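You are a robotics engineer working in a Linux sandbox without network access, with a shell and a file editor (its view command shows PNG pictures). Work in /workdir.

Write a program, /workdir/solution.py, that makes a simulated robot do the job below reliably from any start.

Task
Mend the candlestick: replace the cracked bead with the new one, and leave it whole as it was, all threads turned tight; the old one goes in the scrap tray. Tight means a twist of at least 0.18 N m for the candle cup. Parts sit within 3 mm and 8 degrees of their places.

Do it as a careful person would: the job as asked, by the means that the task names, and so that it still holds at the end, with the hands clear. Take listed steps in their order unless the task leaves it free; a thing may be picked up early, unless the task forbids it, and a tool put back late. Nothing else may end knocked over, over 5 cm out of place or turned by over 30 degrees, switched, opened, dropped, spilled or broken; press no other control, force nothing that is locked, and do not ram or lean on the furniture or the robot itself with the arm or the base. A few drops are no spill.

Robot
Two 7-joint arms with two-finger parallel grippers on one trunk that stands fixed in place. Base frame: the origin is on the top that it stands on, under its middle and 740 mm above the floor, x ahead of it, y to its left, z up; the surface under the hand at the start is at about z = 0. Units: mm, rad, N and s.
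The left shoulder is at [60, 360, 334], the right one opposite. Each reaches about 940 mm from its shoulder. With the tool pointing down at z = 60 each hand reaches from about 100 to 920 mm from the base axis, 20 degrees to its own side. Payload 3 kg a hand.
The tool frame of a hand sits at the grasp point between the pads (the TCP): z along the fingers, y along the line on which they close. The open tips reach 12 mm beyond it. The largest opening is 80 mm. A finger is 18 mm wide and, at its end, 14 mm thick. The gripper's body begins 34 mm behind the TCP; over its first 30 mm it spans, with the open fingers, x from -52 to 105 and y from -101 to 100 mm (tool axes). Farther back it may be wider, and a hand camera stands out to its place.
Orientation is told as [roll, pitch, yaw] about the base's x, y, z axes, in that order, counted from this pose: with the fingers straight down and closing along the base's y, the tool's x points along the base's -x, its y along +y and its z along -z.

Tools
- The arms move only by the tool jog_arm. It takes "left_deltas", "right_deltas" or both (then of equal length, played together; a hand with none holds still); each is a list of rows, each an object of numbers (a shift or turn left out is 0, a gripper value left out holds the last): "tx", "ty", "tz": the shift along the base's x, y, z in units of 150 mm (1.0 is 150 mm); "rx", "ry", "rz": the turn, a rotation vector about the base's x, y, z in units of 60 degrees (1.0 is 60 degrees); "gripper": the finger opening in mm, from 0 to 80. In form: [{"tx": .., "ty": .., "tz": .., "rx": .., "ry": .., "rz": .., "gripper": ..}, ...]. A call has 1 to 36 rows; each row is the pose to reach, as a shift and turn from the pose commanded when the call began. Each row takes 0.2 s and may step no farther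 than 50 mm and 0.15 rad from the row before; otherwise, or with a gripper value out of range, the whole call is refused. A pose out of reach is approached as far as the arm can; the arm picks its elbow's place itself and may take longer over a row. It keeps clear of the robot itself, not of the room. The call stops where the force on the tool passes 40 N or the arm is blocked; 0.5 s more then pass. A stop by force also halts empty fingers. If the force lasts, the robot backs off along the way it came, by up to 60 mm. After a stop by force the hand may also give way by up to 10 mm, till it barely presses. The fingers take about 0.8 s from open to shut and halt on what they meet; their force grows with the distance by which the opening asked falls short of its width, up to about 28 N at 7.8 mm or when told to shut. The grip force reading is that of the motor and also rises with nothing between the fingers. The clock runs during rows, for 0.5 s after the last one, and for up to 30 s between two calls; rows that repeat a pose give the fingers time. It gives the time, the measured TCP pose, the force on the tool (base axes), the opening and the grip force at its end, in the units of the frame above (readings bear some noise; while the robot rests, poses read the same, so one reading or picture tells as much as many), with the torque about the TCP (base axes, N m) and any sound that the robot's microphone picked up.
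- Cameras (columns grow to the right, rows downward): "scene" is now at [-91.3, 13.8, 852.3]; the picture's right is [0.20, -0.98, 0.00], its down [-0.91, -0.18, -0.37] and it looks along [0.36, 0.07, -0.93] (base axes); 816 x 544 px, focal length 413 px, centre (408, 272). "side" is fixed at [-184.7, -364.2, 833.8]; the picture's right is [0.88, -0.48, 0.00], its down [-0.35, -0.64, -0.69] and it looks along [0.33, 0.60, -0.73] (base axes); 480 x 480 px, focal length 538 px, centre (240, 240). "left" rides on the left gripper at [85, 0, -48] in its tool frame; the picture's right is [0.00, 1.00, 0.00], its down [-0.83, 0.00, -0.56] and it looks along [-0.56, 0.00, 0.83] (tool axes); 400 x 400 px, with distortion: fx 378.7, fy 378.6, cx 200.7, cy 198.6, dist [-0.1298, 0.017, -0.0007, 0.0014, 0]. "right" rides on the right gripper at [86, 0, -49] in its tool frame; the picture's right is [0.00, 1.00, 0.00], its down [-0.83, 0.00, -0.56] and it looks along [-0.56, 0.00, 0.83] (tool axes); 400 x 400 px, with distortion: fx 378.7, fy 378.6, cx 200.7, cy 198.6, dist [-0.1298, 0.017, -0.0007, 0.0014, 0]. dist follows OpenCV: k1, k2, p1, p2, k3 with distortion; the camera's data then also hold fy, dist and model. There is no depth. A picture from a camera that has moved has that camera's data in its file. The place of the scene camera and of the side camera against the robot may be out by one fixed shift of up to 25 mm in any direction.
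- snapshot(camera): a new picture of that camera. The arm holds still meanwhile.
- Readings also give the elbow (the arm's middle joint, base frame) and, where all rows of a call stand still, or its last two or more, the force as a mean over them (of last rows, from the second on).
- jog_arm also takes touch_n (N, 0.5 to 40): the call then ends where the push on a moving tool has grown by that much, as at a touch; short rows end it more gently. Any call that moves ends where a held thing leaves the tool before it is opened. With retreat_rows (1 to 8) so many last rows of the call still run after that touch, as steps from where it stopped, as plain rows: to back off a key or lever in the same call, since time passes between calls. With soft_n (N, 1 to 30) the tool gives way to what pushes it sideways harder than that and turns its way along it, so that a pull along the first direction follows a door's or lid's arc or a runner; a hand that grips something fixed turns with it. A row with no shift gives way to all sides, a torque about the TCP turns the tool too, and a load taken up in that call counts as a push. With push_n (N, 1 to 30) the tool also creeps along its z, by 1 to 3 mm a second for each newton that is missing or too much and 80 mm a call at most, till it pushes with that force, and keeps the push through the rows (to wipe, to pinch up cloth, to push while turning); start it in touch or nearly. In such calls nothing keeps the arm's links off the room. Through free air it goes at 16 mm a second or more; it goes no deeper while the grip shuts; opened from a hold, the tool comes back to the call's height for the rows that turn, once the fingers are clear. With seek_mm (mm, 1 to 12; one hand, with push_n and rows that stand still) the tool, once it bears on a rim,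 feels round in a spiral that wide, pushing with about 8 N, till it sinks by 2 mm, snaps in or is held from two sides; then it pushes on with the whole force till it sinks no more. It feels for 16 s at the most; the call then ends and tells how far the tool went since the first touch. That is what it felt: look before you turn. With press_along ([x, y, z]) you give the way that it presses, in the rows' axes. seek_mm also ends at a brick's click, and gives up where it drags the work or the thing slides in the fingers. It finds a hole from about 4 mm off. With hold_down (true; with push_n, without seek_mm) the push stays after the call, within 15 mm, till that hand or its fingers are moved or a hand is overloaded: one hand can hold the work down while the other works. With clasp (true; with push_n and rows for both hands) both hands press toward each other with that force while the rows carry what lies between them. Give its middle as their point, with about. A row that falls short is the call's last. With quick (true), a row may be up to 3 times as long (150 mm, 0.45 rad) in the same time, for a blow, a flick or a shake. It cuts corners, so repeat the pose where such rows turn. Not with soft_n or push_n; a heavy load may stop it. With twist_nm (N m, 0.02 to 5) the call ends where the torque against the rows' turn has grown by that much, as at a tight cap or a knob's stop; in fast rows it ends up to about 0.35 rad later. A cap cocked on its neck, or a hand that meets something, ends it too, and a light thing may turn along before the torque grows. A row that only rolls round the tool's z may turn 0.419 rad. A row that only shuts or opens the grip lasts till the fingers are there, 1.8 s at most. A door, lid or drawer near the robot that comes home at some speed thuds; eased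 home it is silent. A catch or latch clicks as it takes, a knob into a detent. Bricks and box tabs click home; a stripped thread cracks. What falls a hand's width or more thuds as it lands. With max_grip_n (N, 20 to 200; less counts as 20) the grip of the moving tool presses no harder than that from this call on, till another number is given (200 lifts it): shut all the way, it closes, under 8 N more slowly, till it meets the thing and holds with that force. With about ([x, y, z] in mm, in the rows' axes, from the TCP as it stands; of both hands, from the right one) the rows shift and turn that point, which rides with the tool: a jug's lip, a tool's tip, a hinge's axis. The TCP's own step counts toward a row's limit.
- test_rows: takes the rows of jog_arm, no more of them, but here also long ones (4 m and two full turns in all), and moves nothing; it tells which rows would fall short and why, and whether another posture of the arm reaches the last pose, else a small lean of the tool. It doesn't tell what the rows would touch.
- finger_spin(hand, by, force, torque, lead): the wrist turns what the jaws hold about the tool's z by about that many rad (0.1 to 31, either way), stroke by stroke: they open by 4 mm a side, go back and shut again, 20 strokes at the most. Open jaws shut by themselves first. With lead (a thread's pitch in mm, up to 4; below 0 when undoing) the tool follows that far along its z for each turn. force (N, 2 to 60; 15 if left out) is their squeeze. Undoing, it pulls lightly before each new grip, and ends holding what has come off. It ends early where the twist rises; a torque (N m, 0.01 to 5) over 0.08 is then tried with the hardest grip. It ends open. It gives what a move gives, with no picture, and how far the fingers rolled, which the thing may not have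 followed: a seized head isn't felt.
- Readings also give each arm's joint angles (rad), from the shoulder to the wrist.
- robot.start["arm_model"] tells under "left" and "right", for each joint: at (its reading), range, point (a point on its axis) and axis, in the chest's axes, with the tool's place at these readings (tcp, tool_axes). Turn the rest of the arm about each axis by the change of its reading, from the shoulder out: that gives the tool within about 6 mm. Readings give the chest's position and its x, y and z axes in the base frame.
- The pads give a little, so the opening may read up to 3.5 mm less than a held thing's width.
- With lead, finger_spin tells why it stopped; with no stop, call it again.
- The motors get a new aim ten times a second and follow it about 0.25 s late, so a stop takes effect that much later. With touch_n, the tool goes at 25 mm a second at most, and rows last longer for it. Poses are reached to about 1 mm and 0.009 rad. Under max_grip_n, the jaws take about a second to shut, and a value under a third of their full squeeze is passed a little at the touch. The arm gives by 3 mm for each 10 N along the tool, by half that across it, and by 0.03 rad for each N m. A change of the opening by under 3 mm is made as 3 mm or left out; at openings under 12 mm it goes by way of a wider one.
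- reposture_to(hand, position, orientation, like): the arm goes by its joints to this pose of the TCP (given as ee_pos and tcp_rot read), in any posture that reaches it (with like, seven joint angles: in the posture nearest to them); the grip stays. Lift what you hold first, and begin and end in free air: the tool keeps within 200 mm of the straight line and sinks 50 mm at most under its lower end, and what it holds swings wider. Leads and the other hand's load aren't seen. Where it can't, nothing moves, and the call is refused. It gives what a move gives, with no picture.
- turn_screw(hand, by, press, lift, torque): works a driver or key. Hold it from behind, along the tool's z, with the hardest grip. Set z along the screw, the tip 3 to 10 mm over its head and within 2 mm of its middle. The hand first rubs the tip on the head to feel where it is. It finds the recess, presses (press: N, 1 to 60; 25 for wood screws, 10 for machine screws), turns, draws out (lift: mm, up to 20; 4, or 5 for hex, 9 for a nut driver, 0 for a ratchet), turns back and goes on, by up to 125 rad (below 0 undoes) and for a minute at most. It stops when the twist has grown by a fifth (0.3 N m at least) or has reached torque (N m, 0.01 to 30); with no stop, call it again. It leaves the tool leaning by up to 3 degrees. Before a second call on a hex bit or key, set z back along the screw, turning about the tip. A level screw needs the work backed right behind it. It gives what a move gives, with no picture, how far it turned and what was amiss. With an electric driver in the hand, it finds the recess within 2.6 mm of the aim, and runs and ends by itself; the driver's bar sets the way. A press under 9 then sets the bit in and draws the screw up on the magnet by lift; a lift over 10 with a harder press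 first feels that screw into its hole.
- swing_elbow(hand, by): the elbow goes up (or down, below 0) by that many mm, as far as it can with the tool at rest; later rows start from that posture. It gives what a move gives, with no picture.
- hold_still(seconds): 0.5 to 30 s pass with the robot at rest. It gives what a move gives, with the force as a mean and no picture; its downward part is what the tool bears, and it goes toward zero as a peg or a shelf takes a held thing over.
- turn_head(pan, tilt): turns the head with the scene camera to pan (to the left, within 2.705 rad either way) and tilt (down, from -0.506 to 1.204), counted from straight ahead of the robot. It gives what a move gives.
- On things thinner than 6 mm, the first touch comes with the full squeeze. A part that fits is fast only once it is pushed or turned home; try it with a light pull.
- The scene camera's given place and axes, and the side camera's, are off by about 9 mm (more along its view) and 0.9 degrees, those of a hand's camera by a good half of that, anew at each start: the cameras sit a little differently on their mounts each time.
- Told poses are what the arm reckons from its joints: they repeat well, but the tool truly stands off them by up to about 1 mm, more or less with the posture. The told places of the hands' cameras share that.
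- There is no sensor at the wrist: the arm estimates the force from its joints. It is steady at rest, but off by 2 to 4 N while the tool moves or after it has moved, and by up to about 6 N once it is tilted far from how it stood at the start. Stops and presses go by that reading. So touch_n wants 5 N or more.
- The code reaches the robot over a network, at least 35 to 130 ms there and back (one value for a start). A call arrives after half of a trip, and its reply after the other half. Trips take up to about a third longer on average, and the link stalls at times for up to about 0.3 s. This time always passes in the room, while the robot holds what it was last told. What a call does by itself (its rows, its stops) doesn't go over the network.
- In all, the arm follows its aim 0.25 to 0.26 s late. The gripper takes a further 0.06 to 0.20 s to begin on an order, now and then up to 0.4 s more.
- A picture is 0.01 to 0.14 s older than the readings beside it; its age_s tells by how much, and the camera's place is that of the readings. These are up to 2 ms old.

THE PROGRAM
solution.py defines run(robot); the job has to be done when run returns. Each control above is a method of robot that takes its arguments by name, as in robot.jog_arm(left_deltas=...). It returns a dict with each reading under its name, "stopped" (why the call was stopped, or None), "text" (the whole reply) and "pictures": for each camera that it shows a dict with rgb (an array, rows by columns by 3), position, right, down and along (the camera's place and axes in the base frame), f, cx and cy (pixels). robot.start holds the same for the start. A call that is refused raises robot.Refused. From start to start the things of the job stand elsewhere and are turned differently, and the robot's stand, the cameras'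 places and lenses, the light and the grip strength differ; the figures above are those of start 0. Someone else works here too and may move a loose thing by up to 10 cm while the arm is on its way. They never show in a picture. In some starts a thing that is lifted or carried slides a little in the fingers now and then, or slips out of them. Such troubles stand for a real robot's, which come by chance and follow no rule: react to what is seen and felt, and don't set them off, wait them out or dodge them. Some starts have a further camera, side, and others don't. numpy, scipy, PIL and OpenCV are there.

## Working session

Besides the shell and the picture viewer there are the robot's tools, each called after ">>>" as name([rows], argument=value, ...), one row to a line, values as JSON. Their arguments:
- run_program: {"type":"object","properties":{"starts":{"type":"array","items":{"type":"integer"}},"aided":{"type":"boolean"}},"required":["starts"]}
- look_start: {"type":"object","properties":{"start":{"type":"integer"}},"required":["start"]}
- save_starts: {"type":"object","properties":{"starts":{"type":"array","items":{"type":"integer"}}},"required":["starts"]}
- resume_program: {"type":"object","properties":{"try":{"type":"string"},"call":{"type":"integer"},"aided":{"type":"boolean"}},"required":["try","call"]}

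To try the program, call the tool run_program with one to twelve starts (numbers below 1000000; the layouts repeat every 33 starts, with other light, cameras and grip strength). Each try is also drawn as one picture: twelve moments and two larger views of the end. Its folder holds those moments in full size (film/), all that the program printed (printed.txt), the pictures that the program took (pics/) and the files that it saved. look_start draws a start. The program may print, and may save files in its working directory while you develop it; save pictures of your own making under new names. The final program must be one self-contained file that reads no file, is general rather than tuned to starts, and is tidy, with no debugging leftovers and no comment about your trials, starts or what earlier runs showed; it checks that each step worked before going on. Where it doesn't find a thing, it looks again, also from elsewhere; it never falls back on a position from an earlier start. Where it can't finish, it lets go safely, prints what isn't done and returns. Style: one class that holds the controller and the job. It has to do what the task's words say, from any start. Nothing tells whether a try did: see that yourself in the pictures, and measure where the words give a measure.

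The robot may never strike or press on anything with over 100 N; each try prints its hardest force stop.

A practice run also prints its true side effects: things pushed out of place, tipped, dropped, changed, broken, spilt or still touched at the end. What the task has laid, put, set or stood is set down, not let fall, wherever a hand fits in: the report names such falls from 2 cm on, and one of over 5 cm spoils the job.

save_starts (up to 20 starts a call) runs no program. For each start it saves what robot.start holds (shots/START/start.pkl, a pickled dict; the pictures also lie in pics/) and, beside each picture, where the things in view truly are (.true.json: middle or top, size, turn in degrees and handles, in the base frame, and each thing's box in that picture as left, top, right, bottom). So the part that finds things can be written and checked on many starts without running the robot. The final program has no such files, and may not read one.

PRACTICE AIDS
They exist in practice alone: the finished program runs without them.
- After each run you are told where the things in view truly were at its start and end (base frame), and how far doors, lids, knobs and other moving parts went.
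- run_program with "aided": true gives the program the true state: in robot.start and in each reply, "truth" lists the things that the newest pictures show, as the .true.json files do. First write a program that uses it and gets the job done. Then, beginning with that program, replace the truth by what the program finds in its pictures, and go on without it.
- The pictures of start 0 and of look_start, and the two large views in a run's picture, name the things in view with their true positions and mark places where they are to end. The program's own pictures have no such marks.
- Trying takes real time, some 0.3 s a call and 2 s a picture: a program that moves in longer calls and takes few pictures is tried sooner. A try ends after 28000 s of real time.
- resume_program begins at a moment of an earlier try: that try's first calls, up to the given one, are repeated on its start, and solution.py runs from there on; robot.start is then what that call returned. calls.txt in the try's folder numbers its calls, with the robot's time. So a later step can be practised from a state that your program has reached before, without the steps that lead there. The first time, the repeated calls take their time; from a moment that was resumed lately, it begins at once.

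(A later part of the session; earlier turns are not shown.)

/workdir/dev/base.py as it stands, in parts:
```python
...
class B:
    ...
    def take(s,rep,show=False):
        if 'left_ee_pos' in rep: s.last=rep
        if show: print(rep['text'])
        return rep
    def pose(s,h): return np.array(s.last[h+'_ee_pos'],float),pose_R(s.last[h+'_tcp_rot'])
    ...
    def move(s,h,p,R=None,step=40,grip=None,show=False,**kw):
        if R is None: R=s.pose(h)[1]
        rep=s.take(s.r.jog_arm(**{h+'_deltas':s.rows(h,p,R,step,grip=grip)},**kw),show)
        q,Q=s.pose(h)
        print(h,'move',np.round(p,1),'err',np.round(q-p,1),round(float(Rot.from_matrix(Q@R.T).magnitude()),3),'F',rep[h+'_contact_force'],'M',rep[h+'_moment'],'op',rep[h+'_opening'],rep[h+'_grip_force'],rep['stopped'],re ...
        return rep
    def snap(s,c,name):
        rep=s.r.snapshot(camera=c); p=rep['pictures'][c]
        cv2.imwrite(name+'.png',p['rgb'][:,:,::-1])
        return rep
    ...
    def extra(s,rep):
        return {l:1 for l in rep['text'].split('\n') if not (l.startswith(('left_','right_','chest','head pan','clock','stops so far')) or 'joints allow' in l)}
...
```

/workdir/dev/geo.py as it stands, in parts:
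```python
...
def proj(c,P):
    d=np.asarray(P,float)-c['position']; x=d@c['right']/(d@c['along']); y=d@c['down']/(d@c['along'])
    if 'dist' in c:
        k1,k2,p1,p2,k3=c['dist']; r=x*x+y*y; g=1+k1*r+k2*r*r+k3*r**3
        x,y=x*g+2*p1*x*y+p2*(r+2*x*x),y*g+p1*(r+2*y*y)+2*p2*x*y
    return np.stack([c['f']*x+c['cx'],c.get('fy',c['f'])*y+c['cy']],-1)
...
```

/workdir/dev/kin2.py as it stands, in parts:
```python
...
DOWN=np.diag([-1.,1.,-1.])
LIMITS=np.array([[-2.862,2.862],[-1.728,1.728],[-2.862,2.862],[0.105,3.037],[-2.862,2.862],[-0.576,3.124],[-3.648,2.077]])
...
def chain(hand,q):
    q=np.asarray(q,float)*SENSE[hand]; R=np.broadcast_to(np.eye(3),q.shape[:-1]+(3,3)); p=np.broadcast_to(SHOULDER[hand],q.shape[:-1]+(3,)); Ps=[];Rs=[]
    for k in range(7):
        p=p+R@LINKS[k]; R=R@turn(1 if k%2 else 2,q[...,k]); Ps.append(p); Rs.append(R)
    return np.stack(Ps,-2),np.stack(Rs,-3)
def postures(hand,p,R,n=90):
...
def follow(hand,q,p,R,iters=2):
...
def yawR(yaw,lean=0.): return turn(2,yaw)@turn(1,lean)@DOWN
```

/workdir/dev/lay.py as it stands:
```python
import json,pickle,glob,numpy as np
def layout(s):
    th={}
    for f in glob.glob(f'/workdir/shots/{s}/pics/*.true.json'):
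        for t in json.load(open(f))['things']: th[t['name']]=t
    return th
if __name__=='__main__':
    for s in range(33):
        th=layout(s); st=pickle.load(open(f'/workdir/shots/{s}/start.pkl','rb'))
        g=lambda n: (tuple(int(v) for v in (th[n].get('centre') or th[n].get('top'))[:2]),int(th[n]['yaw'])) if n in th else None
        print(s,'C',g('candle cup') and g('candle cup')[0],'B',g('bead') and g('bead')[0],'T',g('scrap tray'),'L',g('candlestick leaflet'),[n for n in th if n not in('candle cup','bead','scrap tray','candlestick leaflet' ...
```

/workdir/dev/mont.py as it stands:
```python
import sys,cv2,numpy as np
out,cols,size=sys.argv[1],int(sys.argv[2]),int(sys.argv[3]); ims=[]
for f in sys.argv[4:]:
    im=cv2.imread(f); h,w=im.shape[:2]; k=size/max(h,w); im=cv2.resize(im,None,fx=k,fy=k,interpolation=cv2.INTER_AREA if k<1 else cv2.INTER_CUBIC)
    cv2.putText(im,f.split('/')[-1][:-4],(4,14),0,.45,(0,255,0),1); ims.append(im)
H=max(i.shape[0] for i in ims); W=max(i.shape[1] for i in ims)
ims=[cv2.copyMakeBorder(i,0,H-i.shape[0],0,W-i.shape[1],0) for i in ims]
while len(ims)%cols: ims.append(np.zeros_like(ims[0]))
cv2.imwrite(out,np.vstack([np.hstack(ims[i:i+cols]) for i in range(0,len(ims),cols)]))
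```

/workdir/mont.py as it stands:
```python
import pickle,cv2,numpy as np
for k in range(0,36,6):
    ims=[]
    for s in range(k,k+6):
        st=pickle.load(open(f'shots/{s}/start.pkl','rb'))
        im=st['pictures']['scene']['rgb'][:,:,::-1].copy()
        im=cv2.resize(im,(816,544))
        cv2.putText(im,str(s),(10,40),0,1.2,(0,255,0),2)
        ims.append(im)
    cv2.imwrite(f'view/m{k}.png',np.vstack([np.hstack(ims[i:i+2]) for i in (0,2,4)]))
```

View /workdir/view/o.png

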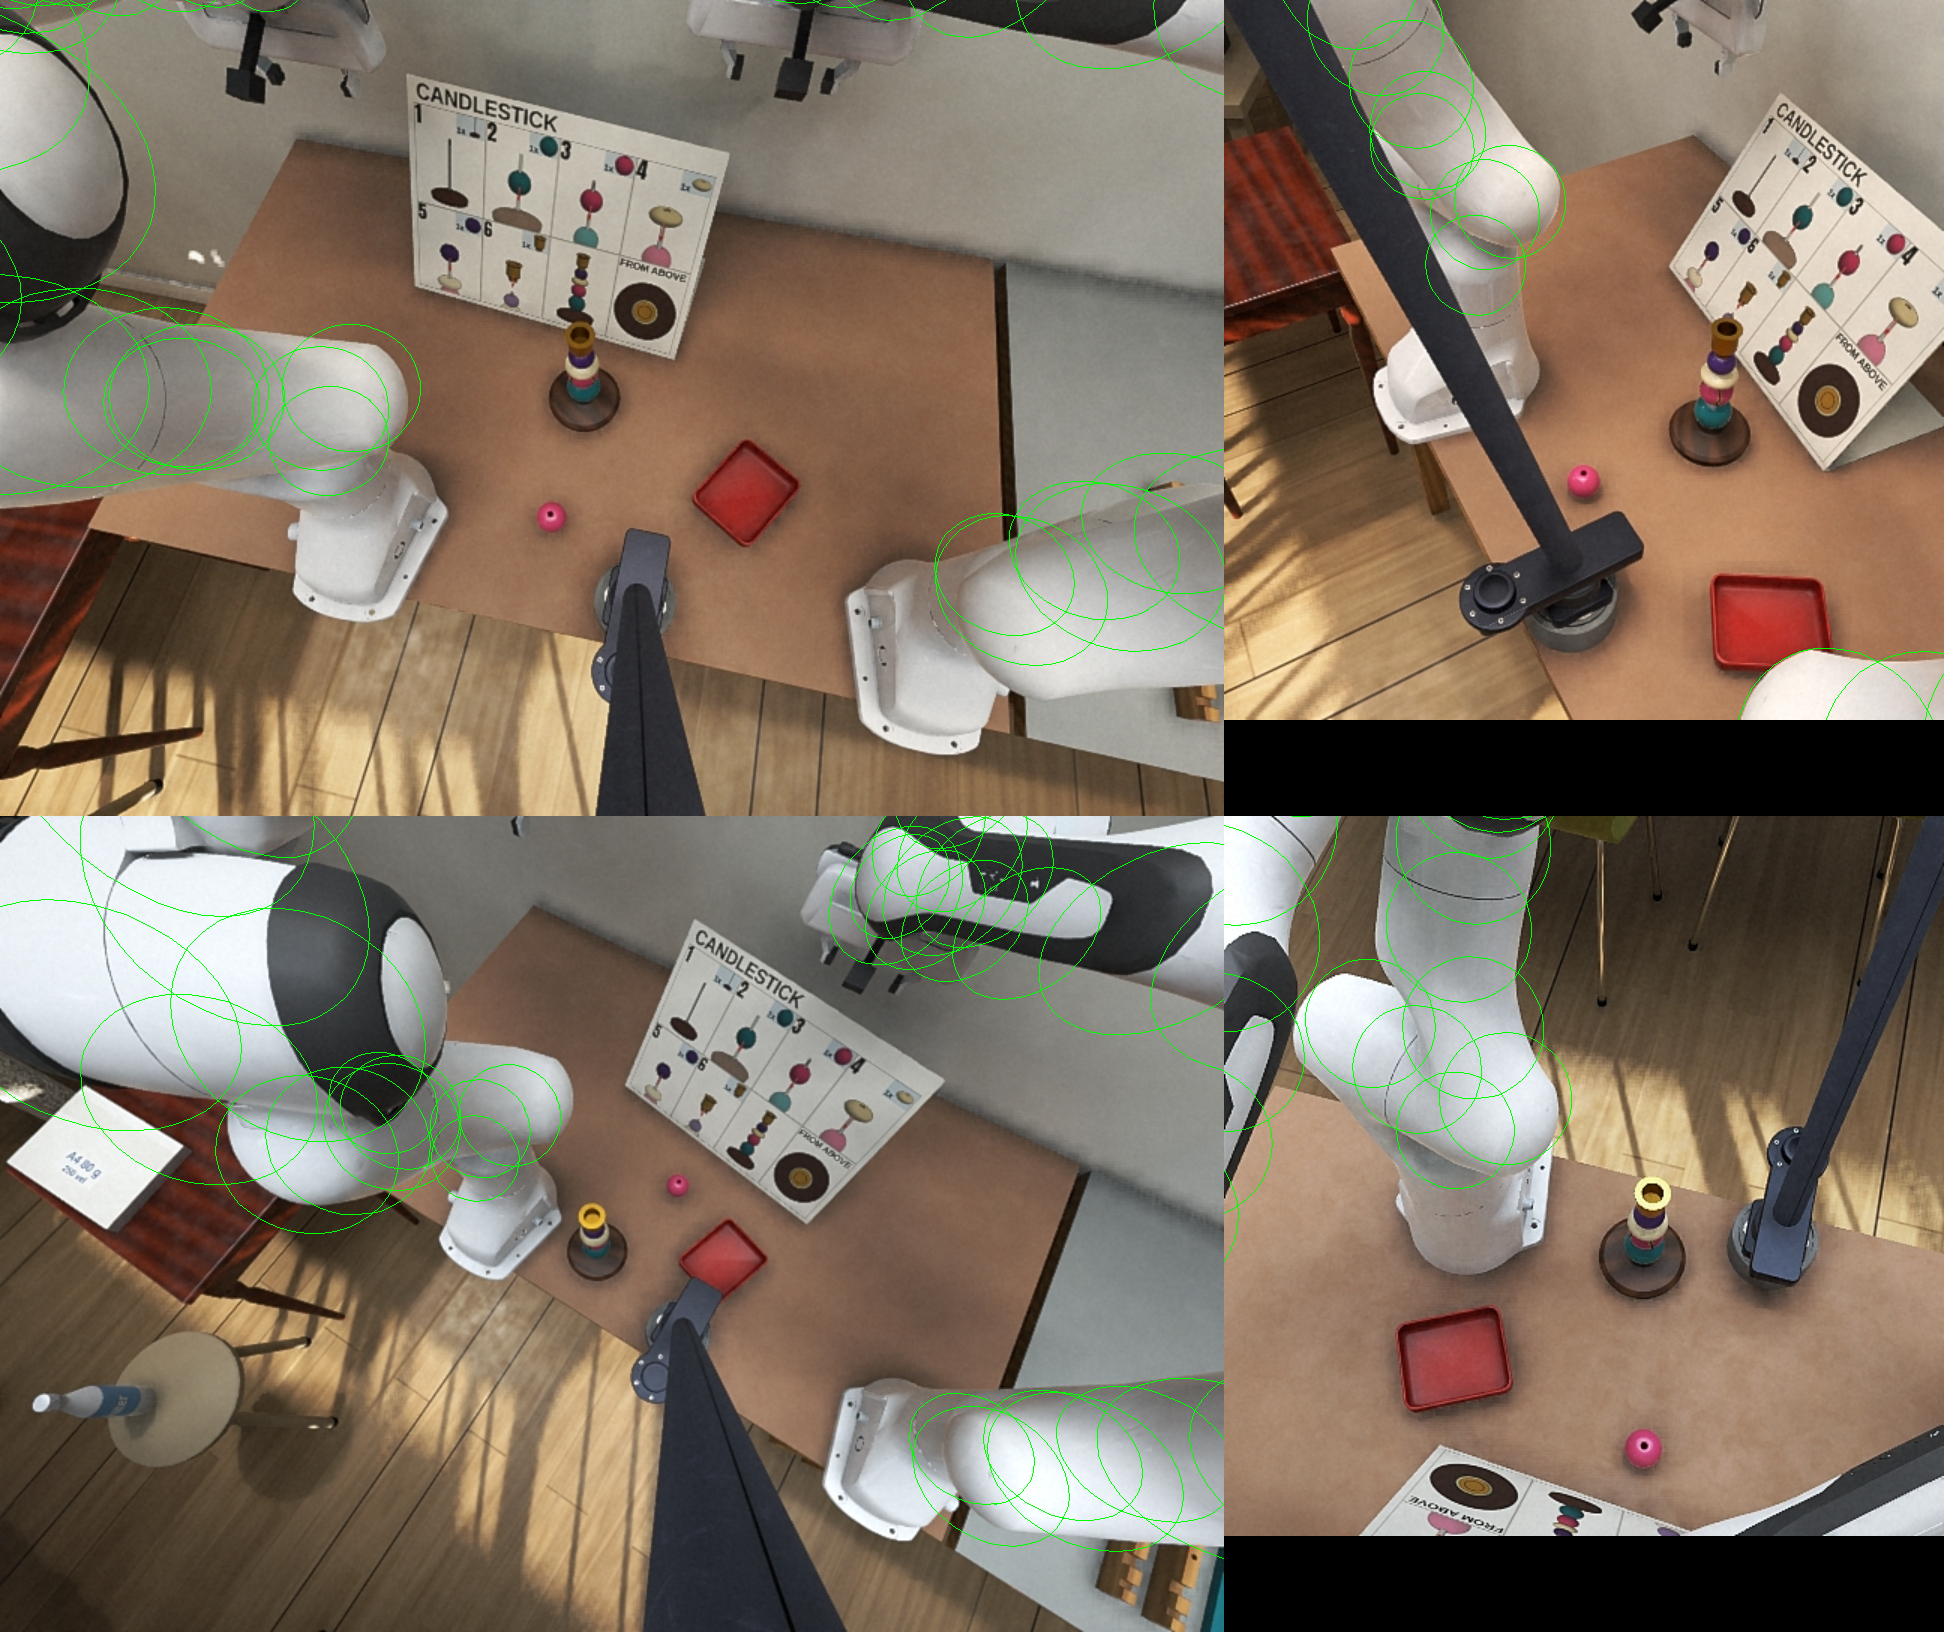

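```bash
cd /workdir; cat > dev/e10.py <<'E'
def rpy(R): return Rot.from_matrix(R@DOWN).as_euler('xyz').tolist()
def run(robot):
    s=B(robot)
    def J(h): return np.array(s.last[h+'_joint angles'])
    def go(h,q,tag=''):
        P,F=chain(h,q); t0=s.last['clock']; q0=J(h)
        try: rep=s.take(robot.reposture_to(hand=h,position=P[6].tolist(),orientation=rpy(F[6]),like=[float(v) for v in q]))
        except robot.Refused as e:
            print(tag,'REFUSED',e); return
        print(tag,h,'dq',np.round(abs(q-q0).max(),2),'dt',round(rep['clock']-t0,2),'want',np.round(q,2),'err',np.round(J(h)-q,3),'perr',np.round(np.array(rep[h+'_ee_pos'])-P[6],1),rep['stopped'],s.extra(rep))
    go('left',np.array([-0.6,-0.5,0,2.0,0,1.6,0.0]),'standby')
    h='right'
    for k,(p,R) in enumerate((((265,124,300),yawR(1.0)),((265,124,300),yawR(3.5,.7)),((230,50,260),yawR(4.2,.7)),((230,50,260),yawR(0.)),((250,-100,200),yawR(0.)))):
        Q=postures(h,np.array(p,float),R); Q=Q[(Q>LIMITS[:,0]+.1).all(1)&(Q<LIMITS[:,1]-.1).all(1)&(abs(Q[:,1])<0.9)&(abs(Q[:,0])<2)&(abs(Q[:,2])<1.5)]
        if not len(Q): print('none'); continue
        o=np.argsort(np.abs(Q-J(h)).sum(1))
        go(h,Q[o[0]],f'{k} near'); go(h,Q[o[min(len(o)-1,6)]],f'{k} other')
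        if k==1: s.snap('right','lean'); s.snap('side','leanside')
    # margin at the mast
    for yaw,lean,y in ((np.pi,0,0),(0.,.7,0),(np.pi/2,0,0)):
        R=yawR(yaw,lean); Q=postures(h,np.array([260.,y,120]),R); Q=Q[(Q>LIMITS[:,0]+.1).all(1)&(Q<LIMITS[:,1]-.1).all(1)&(abs(Q[:,0])<2)&(abs(Q[:,2])<1.5)]
        if not len(Q): print('none'); continue
        q=Q[np.argmin(np.abs(Q[:,1]))]; P,F=chain(h,q)
        up=follow(h,q,P[6]+[0,0,100],R,4); up=follow(h,up,P[6]+[0,0,200],R,4)
        s.move(h,s.pose(h)[0]*[1,1,0]+[0,0,320]); go(h,up,'mast')
        rows=[dict(tx=-a/150,tz=-300/150) for a in range(60,240,5)]
        rep=robot.test_rows(right_deltas=rows); print(s.pose(h)[0],rep['text'])
E
cat dev/base.py dev/kin2.py dev/e10.py > solution.py
```

```text
(no output)
```

>>> run_program(starts=[0], aided=true)

```text
start 0: the program ran to its end; ended at 37 s after 22 calls; force stops 0; side effects: none; picture: runs/013_start0/film.png
truly, at the start (base frame, mm): candlestick foot middle [265.0, 124.0, 81.0], turned -122.0 degrees; large bead middle [265.0, 124.0, 51.0], turned -122.0 degrees; bead middle [84.0, 128.0, 18.0], turned 9.0 degrees; flat bead middle [265.0, 124.0, 117.0], turned -122.0 degrees; small bead middle [265.0, 124.0, 140.0], turned -122.0 degrees; candle cup middle [265.0, 124.0, 173.0], turned -122.0 degrees; cracked bead middle [265.0, 124.0, 90.0], turned -122.0 degrees; scrap tray top [172.0, -121.0, 4.0], turned 148.0 degrees; candlestick leaflet middle [471.0, 207.0, 133.0], turned -96.0 degrees
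truly, at the end (base frame, mm): candlestick foot middle [265.0, 124.0, 81.0], turned -122.0 degrees; large bead middle [265.0, 124.0, 51.0], turned -122.0 degrees; bead middle [84.0, 128.0, 18.0], turned 9.0 degrees; flat bead middle [265.0, 124.0, 117.0], turned -122.0 degrees; small bead middle [265.0, 124.0, 140.0], turned -122.0 degrees; candle cup middle [265.0, 124.0, 173.0], turned -122.0 degrees; cracked bead middle [265.0, 124.0, 90.0], turned -122.0 degrees; scrap tray top [172.0, -121.0, 4.0], turned 148.0 degrees; scrap tray middle [172.0, -121.0, 12.0], turned 148.0 degrees; candlestick leaflet middle [471.0, 207.0, 133.0], turned -96.0 degrees
0.4] None {}
2 other right dq 0.11 dt 0.9 want [ 0.6  -0.32  0.42  2.88 -0.75 -0.2  -2.36] err [ 0.043 -0.001 -0.015  0.015  0.114  0.006 -0.093] perr [-0.3  0.4  0.3] None {}
3 near right dq 3.5 dt 5.4 want [ 0.62 -0.25  0.55  2.51  0.17  0.86  1.05] err [-0.037 -0.008  0.038  0.003  0.011 -0.002 -0.008] perr [-0.  -0.3 -0. ] None {}
3 other right dq 0.88 dt 2.1 want [ 1.47 -0.22 -0.29  2.51 -0.08  0.85  1.24] err [-0.057  0.006  0.056 -0.003  0.02   0.001 -0.016] perr [ 0.1  0.2 -0. ] None {}
4 near right dq 0.43 dt 1.4 want [ 1.22 -0.5  -0.33  2.93 -0.24  0.7   1.11] err [-0.021  0.006  0.027 -0.002  0.024  0.001 -0.019] perr [-0.2  0.2 -0. ] None {}
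4 other right dq 0.34 dt 1.4 want [ 0.91 -0.48  0.04  2.94  0.03  0.68  0.92] err [-0.018 -0.002  0.025  0.002  0.011 -0.002 -0.004] perr [-0.6  0.1 -0.3] None {}
right move [249.4 -99.9 320. ] err [ 0.2 -0.3  0. ] 0.008 F [1.4, 1.3, -2.0] M [-0.14, 0.27, -0.01] op 80.0 0.1 None [0.874, -0.721, 0.061, 2.756, 0.045, 1.107, 0.899]
mast right dq 2.83 dt 4.6 want [ 1.47 -0.43 -0.39  2.52 -0.18  1.04 -1.93] err [-0.016  0.005  0.015 -0.001  0.009 -0.003 -0.008] perr [-0.2  0.8 -0.2] None {}
[259.8   0.8 319.8] right hand would fall short: row 25, 26, 27, 28, 29, 30, 31, 32, 33, 34, 35, 36 (row 25: the arm would meet the robot's body; short by 6.0 mm and 0.0 rad; no clear posture reaches the last pose from here)
right move [259.8   0.8 320. ] err [ 0.  -0.1 -0.2] 0.0 F [1.0, -0.6, -1.4] M [0.06, 0.09, 0.12] op 80.0 0.1 None [1.456, -0.426, -0.372, 2.515, -0.175, 1.033, -1.934]
mast right dq 2.6 dt 4.2 want [ 0.7  -0.12  0.12  2.25  0.5   1.54  0.66] err [ 0.059  0.003 -0.058 -0.002 -0.007  0.     0.003] perr [ 0.2 -0.   0.1] None {}
[260.2  -0.  320.1] right hand would fall short: row 31, 32, 33, 34, 35, 36 (row 31: the arm would meet the robot's body; short by 7.0 mm and 0.0 rad; no clear posture reaches the last pose from here)
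right move [260.2   0.  320. ] err [ 0.  -0.   0.1] 0.002 F [-0.5, 0.4, -2.3] M [-0.08, 0.14, -0.07] op 80.0 0.0 None [0.764, -0.113, 0.061, 2.244, 0.497, 1.539, 0.665]
mast right dq 1.23 dt 2.5 want [ 0.89 -0.4   0.17  2.52  0.08  1.02 -0.57] err [-0.004 -0.002  0.003  0.001  0.005 -0.003 -0.004] perr [ 0.1 -0.  -0.1] None {}
[260.1  -0.  319.9] right hand would fall short: row 15, 16, 17, 18, 19, 20, 21, 22, 23, 24, 25, 26, 27, 28, 29, 30, 31, 32, 33, 34, 35, 36 (row 15: the arm would meet the robot's body; short by 6.0 mm and 0.0 rad; no clear posture reaches the last pose from here)
```

```bash
cd /workdir; head -12 runs/013_start0/printed.txt; python3 dev/mont.py view/m.png 2 700 runs/013_start0/lean.png runs/013_start0/leanside.png
```

```text
standby left dq 0.6 dt 1.6 want [-0.6 -0.5  0.   2.   0.   1.6  0. ] err [ 0.021 -0.001 -0.016  0.002 -0.005 -0.003  0.007] perr [-0.2  0.3 -0.1] None {}
0 near right dq 0.61 dt 1.9 want [ 0.47 -0.04  0.7   2.19  0.03  0.98  0.15] err [ 0.017 -0.002 -0.017  0.002 -0.003 -0.003  0.005] perr [-0.7 -0.1  0.1] None {}
0 other right dq 0.89 dt 2.2 want [-0.41 -0.5   1.46  2.16  0.56  1.11 -0.24] err [ 0.012  0.037  0.     0.004 -0.039 -0.019  0.024] perr [-0.2  0.1  0.1] None {}
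1 near right dq 2.28 dt 3.7 want [-0.12 -0.77  1.42  2.51  0.46  0.38 -2.49] err [ 0.011  0.041 -0.017  0.006 -0.089 -0.016  0.061] perr [ 0.2 -0.1 -0.4] None {}
1 other REFUSED it found no way there; nothing moved
2 near right dq 1.04 dt 2.5 want [ 0.63 -0.32  0.41  2.89 -0.67 -0.2  -2.43] err [ 0.015 -0.    -0.005  0.005  0.038  0.002 -0.028] perr [-0.4  0.3  0.4] None {}
2 other right dq 0.11 dt 0.9 want [ 0.6  -0.32  0.42  2.88 -0.75 -0.2  -2.36] err [ 0.043 -0.001 -0.015  0.015  0.114  0.006 -0.093] perr [-0.3  0.4  0.3] None {}
3 near right dq 3.5 dt 5.4 want [ 0.62 -0.25  0.55  2.51  0.17  0.86  1.05] err [-0.037 -0.008  0.038  0.003  0.011 -0.002 -0.008] perr [-0.  -0.3 -0. ] None {}
3 other right dq 0.88 dt 2.1 want [ 1.47 -0.22 -0.29  2.51 -0.08  0.85  1.24] err [-0.057  0.006  0.056 -0.003  0.02   0.001 -0.016] perr [ 0.1  0.2 -0. ] None {}
4 near right dq 0.43 dt 1.4 want [ 1.22 -0.5  -0.33  2.93 -0.24  0.7   1.11] err [-0.021  0.006  0.027 -0.002  0.024  0.001 -0.019] perr [-0.2  0.2 -0. ] None {}
4 other right dq 0.34 dt 1.4 want [ 0.91 -0.48  0.04  2.94  0.03  0.68  0.92] err [-0.018 -0.002  0.025  0.002  0.011 -0.002 -0.004] perr [-0.6  0.1 -0.3] None {}
right move [249.4 -99.9 320. ] err [ 0.2 -0.3  0. ] 0.008 F [1.4, 1.3, -2.0] M [-0.14, 0.27, -0.01] op 80.0 0.1 None [0.874, -0.721, 0.061, 2.756, 0.045, 1.107, 0.899]
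```

View /workdir/view/m.png

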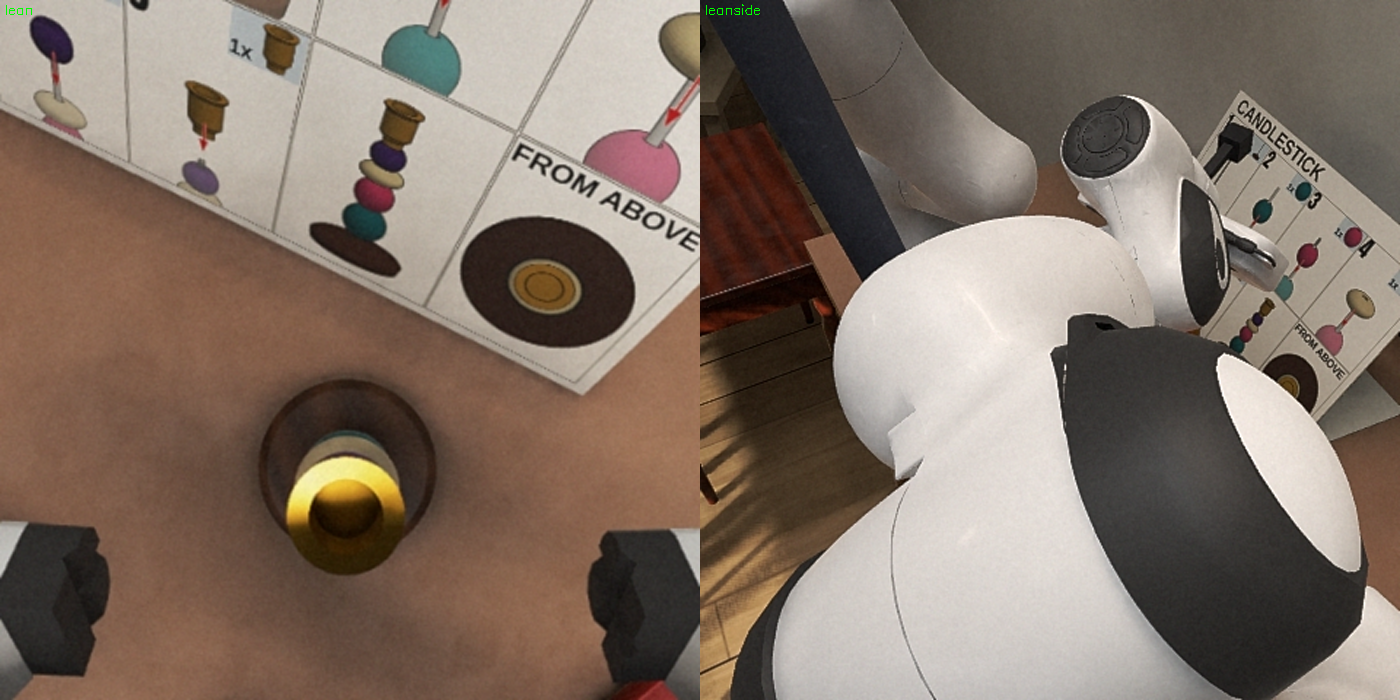

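```bash
cd /workdir; cat > dev/col.py <<'E'
import sys; sys.path.insert(0,'/workdir/dev')
import pickle,numpy as np,cv2,geo,json
from lay import layout
crops=[]
for s in range(40):
    st=pickle.load(open(f'/workdir/shots/{s}/start.pkl','rb')); c=st['pictures']['scene']; im=c['rgb']
    th={t['name']:t for t in json.load(open(f'/workdir/shots/{s}/pics/000_scene.true.json'))['things']}
    c={k:(np.array(v) if k in('position','right','down','along') else v) for k,v in c.items()}
    u,v=geo.proj(c,[150,0,0]).astype(int); 
    pad=cv2.copyMakeBorder(np.ascontiguousarray(im[:,:,::-1]),200,200,200,200,0)
    cr=pad[v+200-150:v+200+90,u+200-150:u+200+150].copy(); cv2.putText(cr,str(s),(2,14),0,.5,(0,255,0)); crops.append(cr)
cv2.imwrite('/workdir/view/m.png',np.vstack([np.hstack(crops[i:i+6]) for i in range(0,36,6)]))
E
python3 dev/col.py
```

```text
(no output)
```

View /workdir/view/m.png

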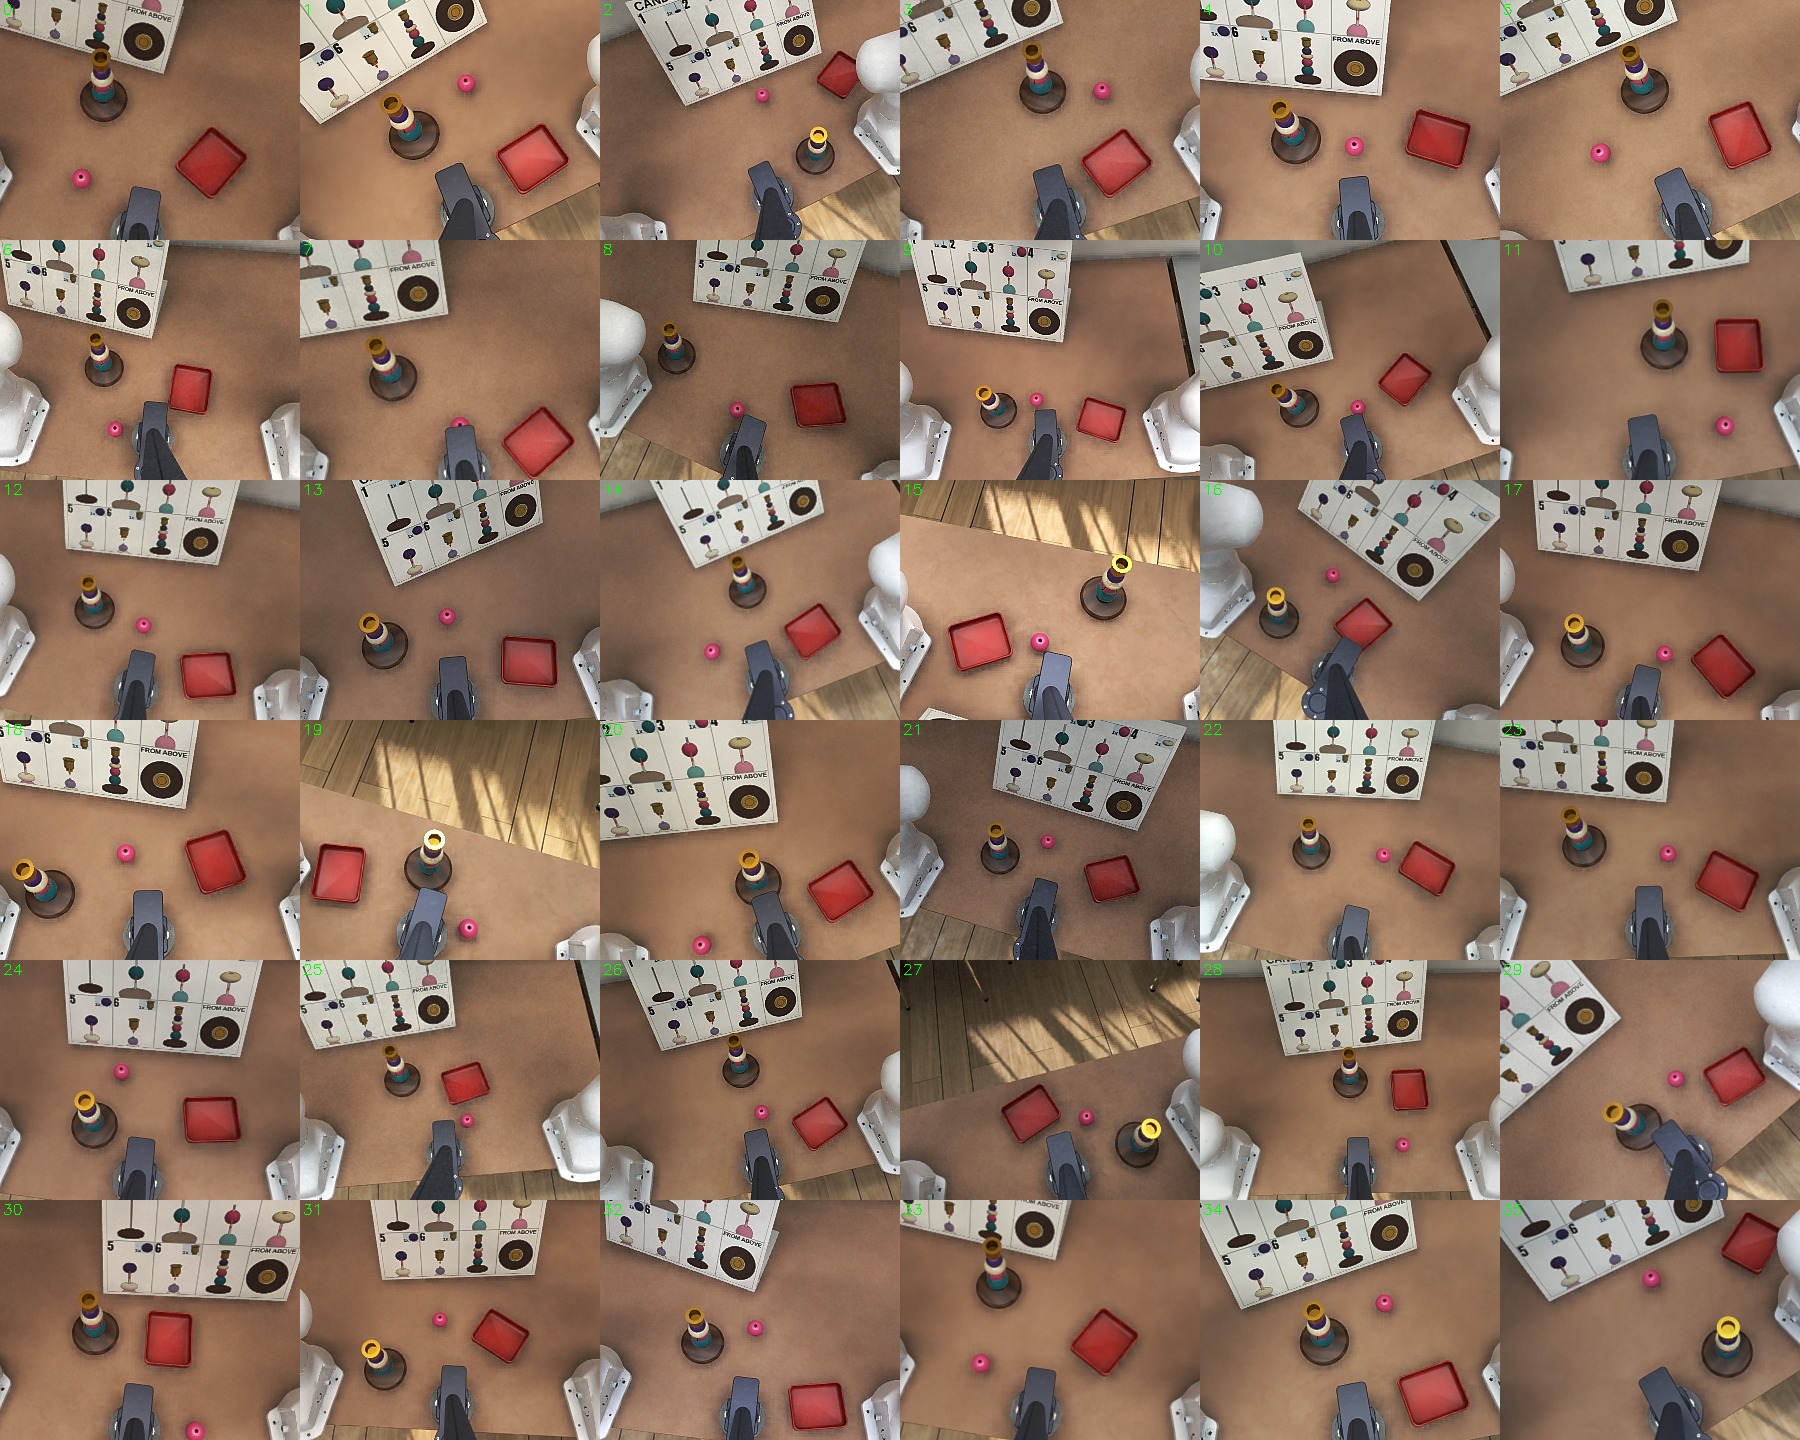

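```bash
cd /workdir; ls runs/003_start0 runs/004_start0 runs/009_start0 runs/010_start0 runs/012_start0 | head -100; python3 dev/mont.py view/m.png 4 480 $(ls runs/010_start0/pics/*right.png runs/012_start0/pics/*right.png | tail -16)
```

```text
runs/003_start0:
a1.png
a10.png
a2.png
a3.png
a4.png
a5.png
a6.png
a7.png
a8.png
a9.png
calls.txt
film
film.png
pics
printed.txt
solution.py

runs/004_start0:
a1.png
a2.png
a3.png
a4.png
calls.txt
film
film.png
pics
printed.txt
s.png
solution.py

runs/009_start0:
calls.txt
film
film.png
pics
printed.txt
solution.py
u1.png
u11.png
u13.png
u3.png
u5.png
u7.png
u9.png

runs/010_start0:
calls.txt
candle0.png
candle1.png
candle2.png
candle3.png
candle4.png
cracked0.png
cracked1.png
cracked2.png
cracked3.png
film
film.png
flat0.png
flat1.png
flat2.png
flat3.png
flat4.png
pics
printed.txt
small0.png
small1.png
small2.png
small3.png
small4.png
solution.py

runs/012_start0:
calls.txt
crac0.png
crac1.png
crac2.png
crac3.png
crac4.png
film
film.png
flat0.png
flat1.png
flat2.png
flat3.png
flat4.png
l0.png
pics
printed.txt
solution.py
```

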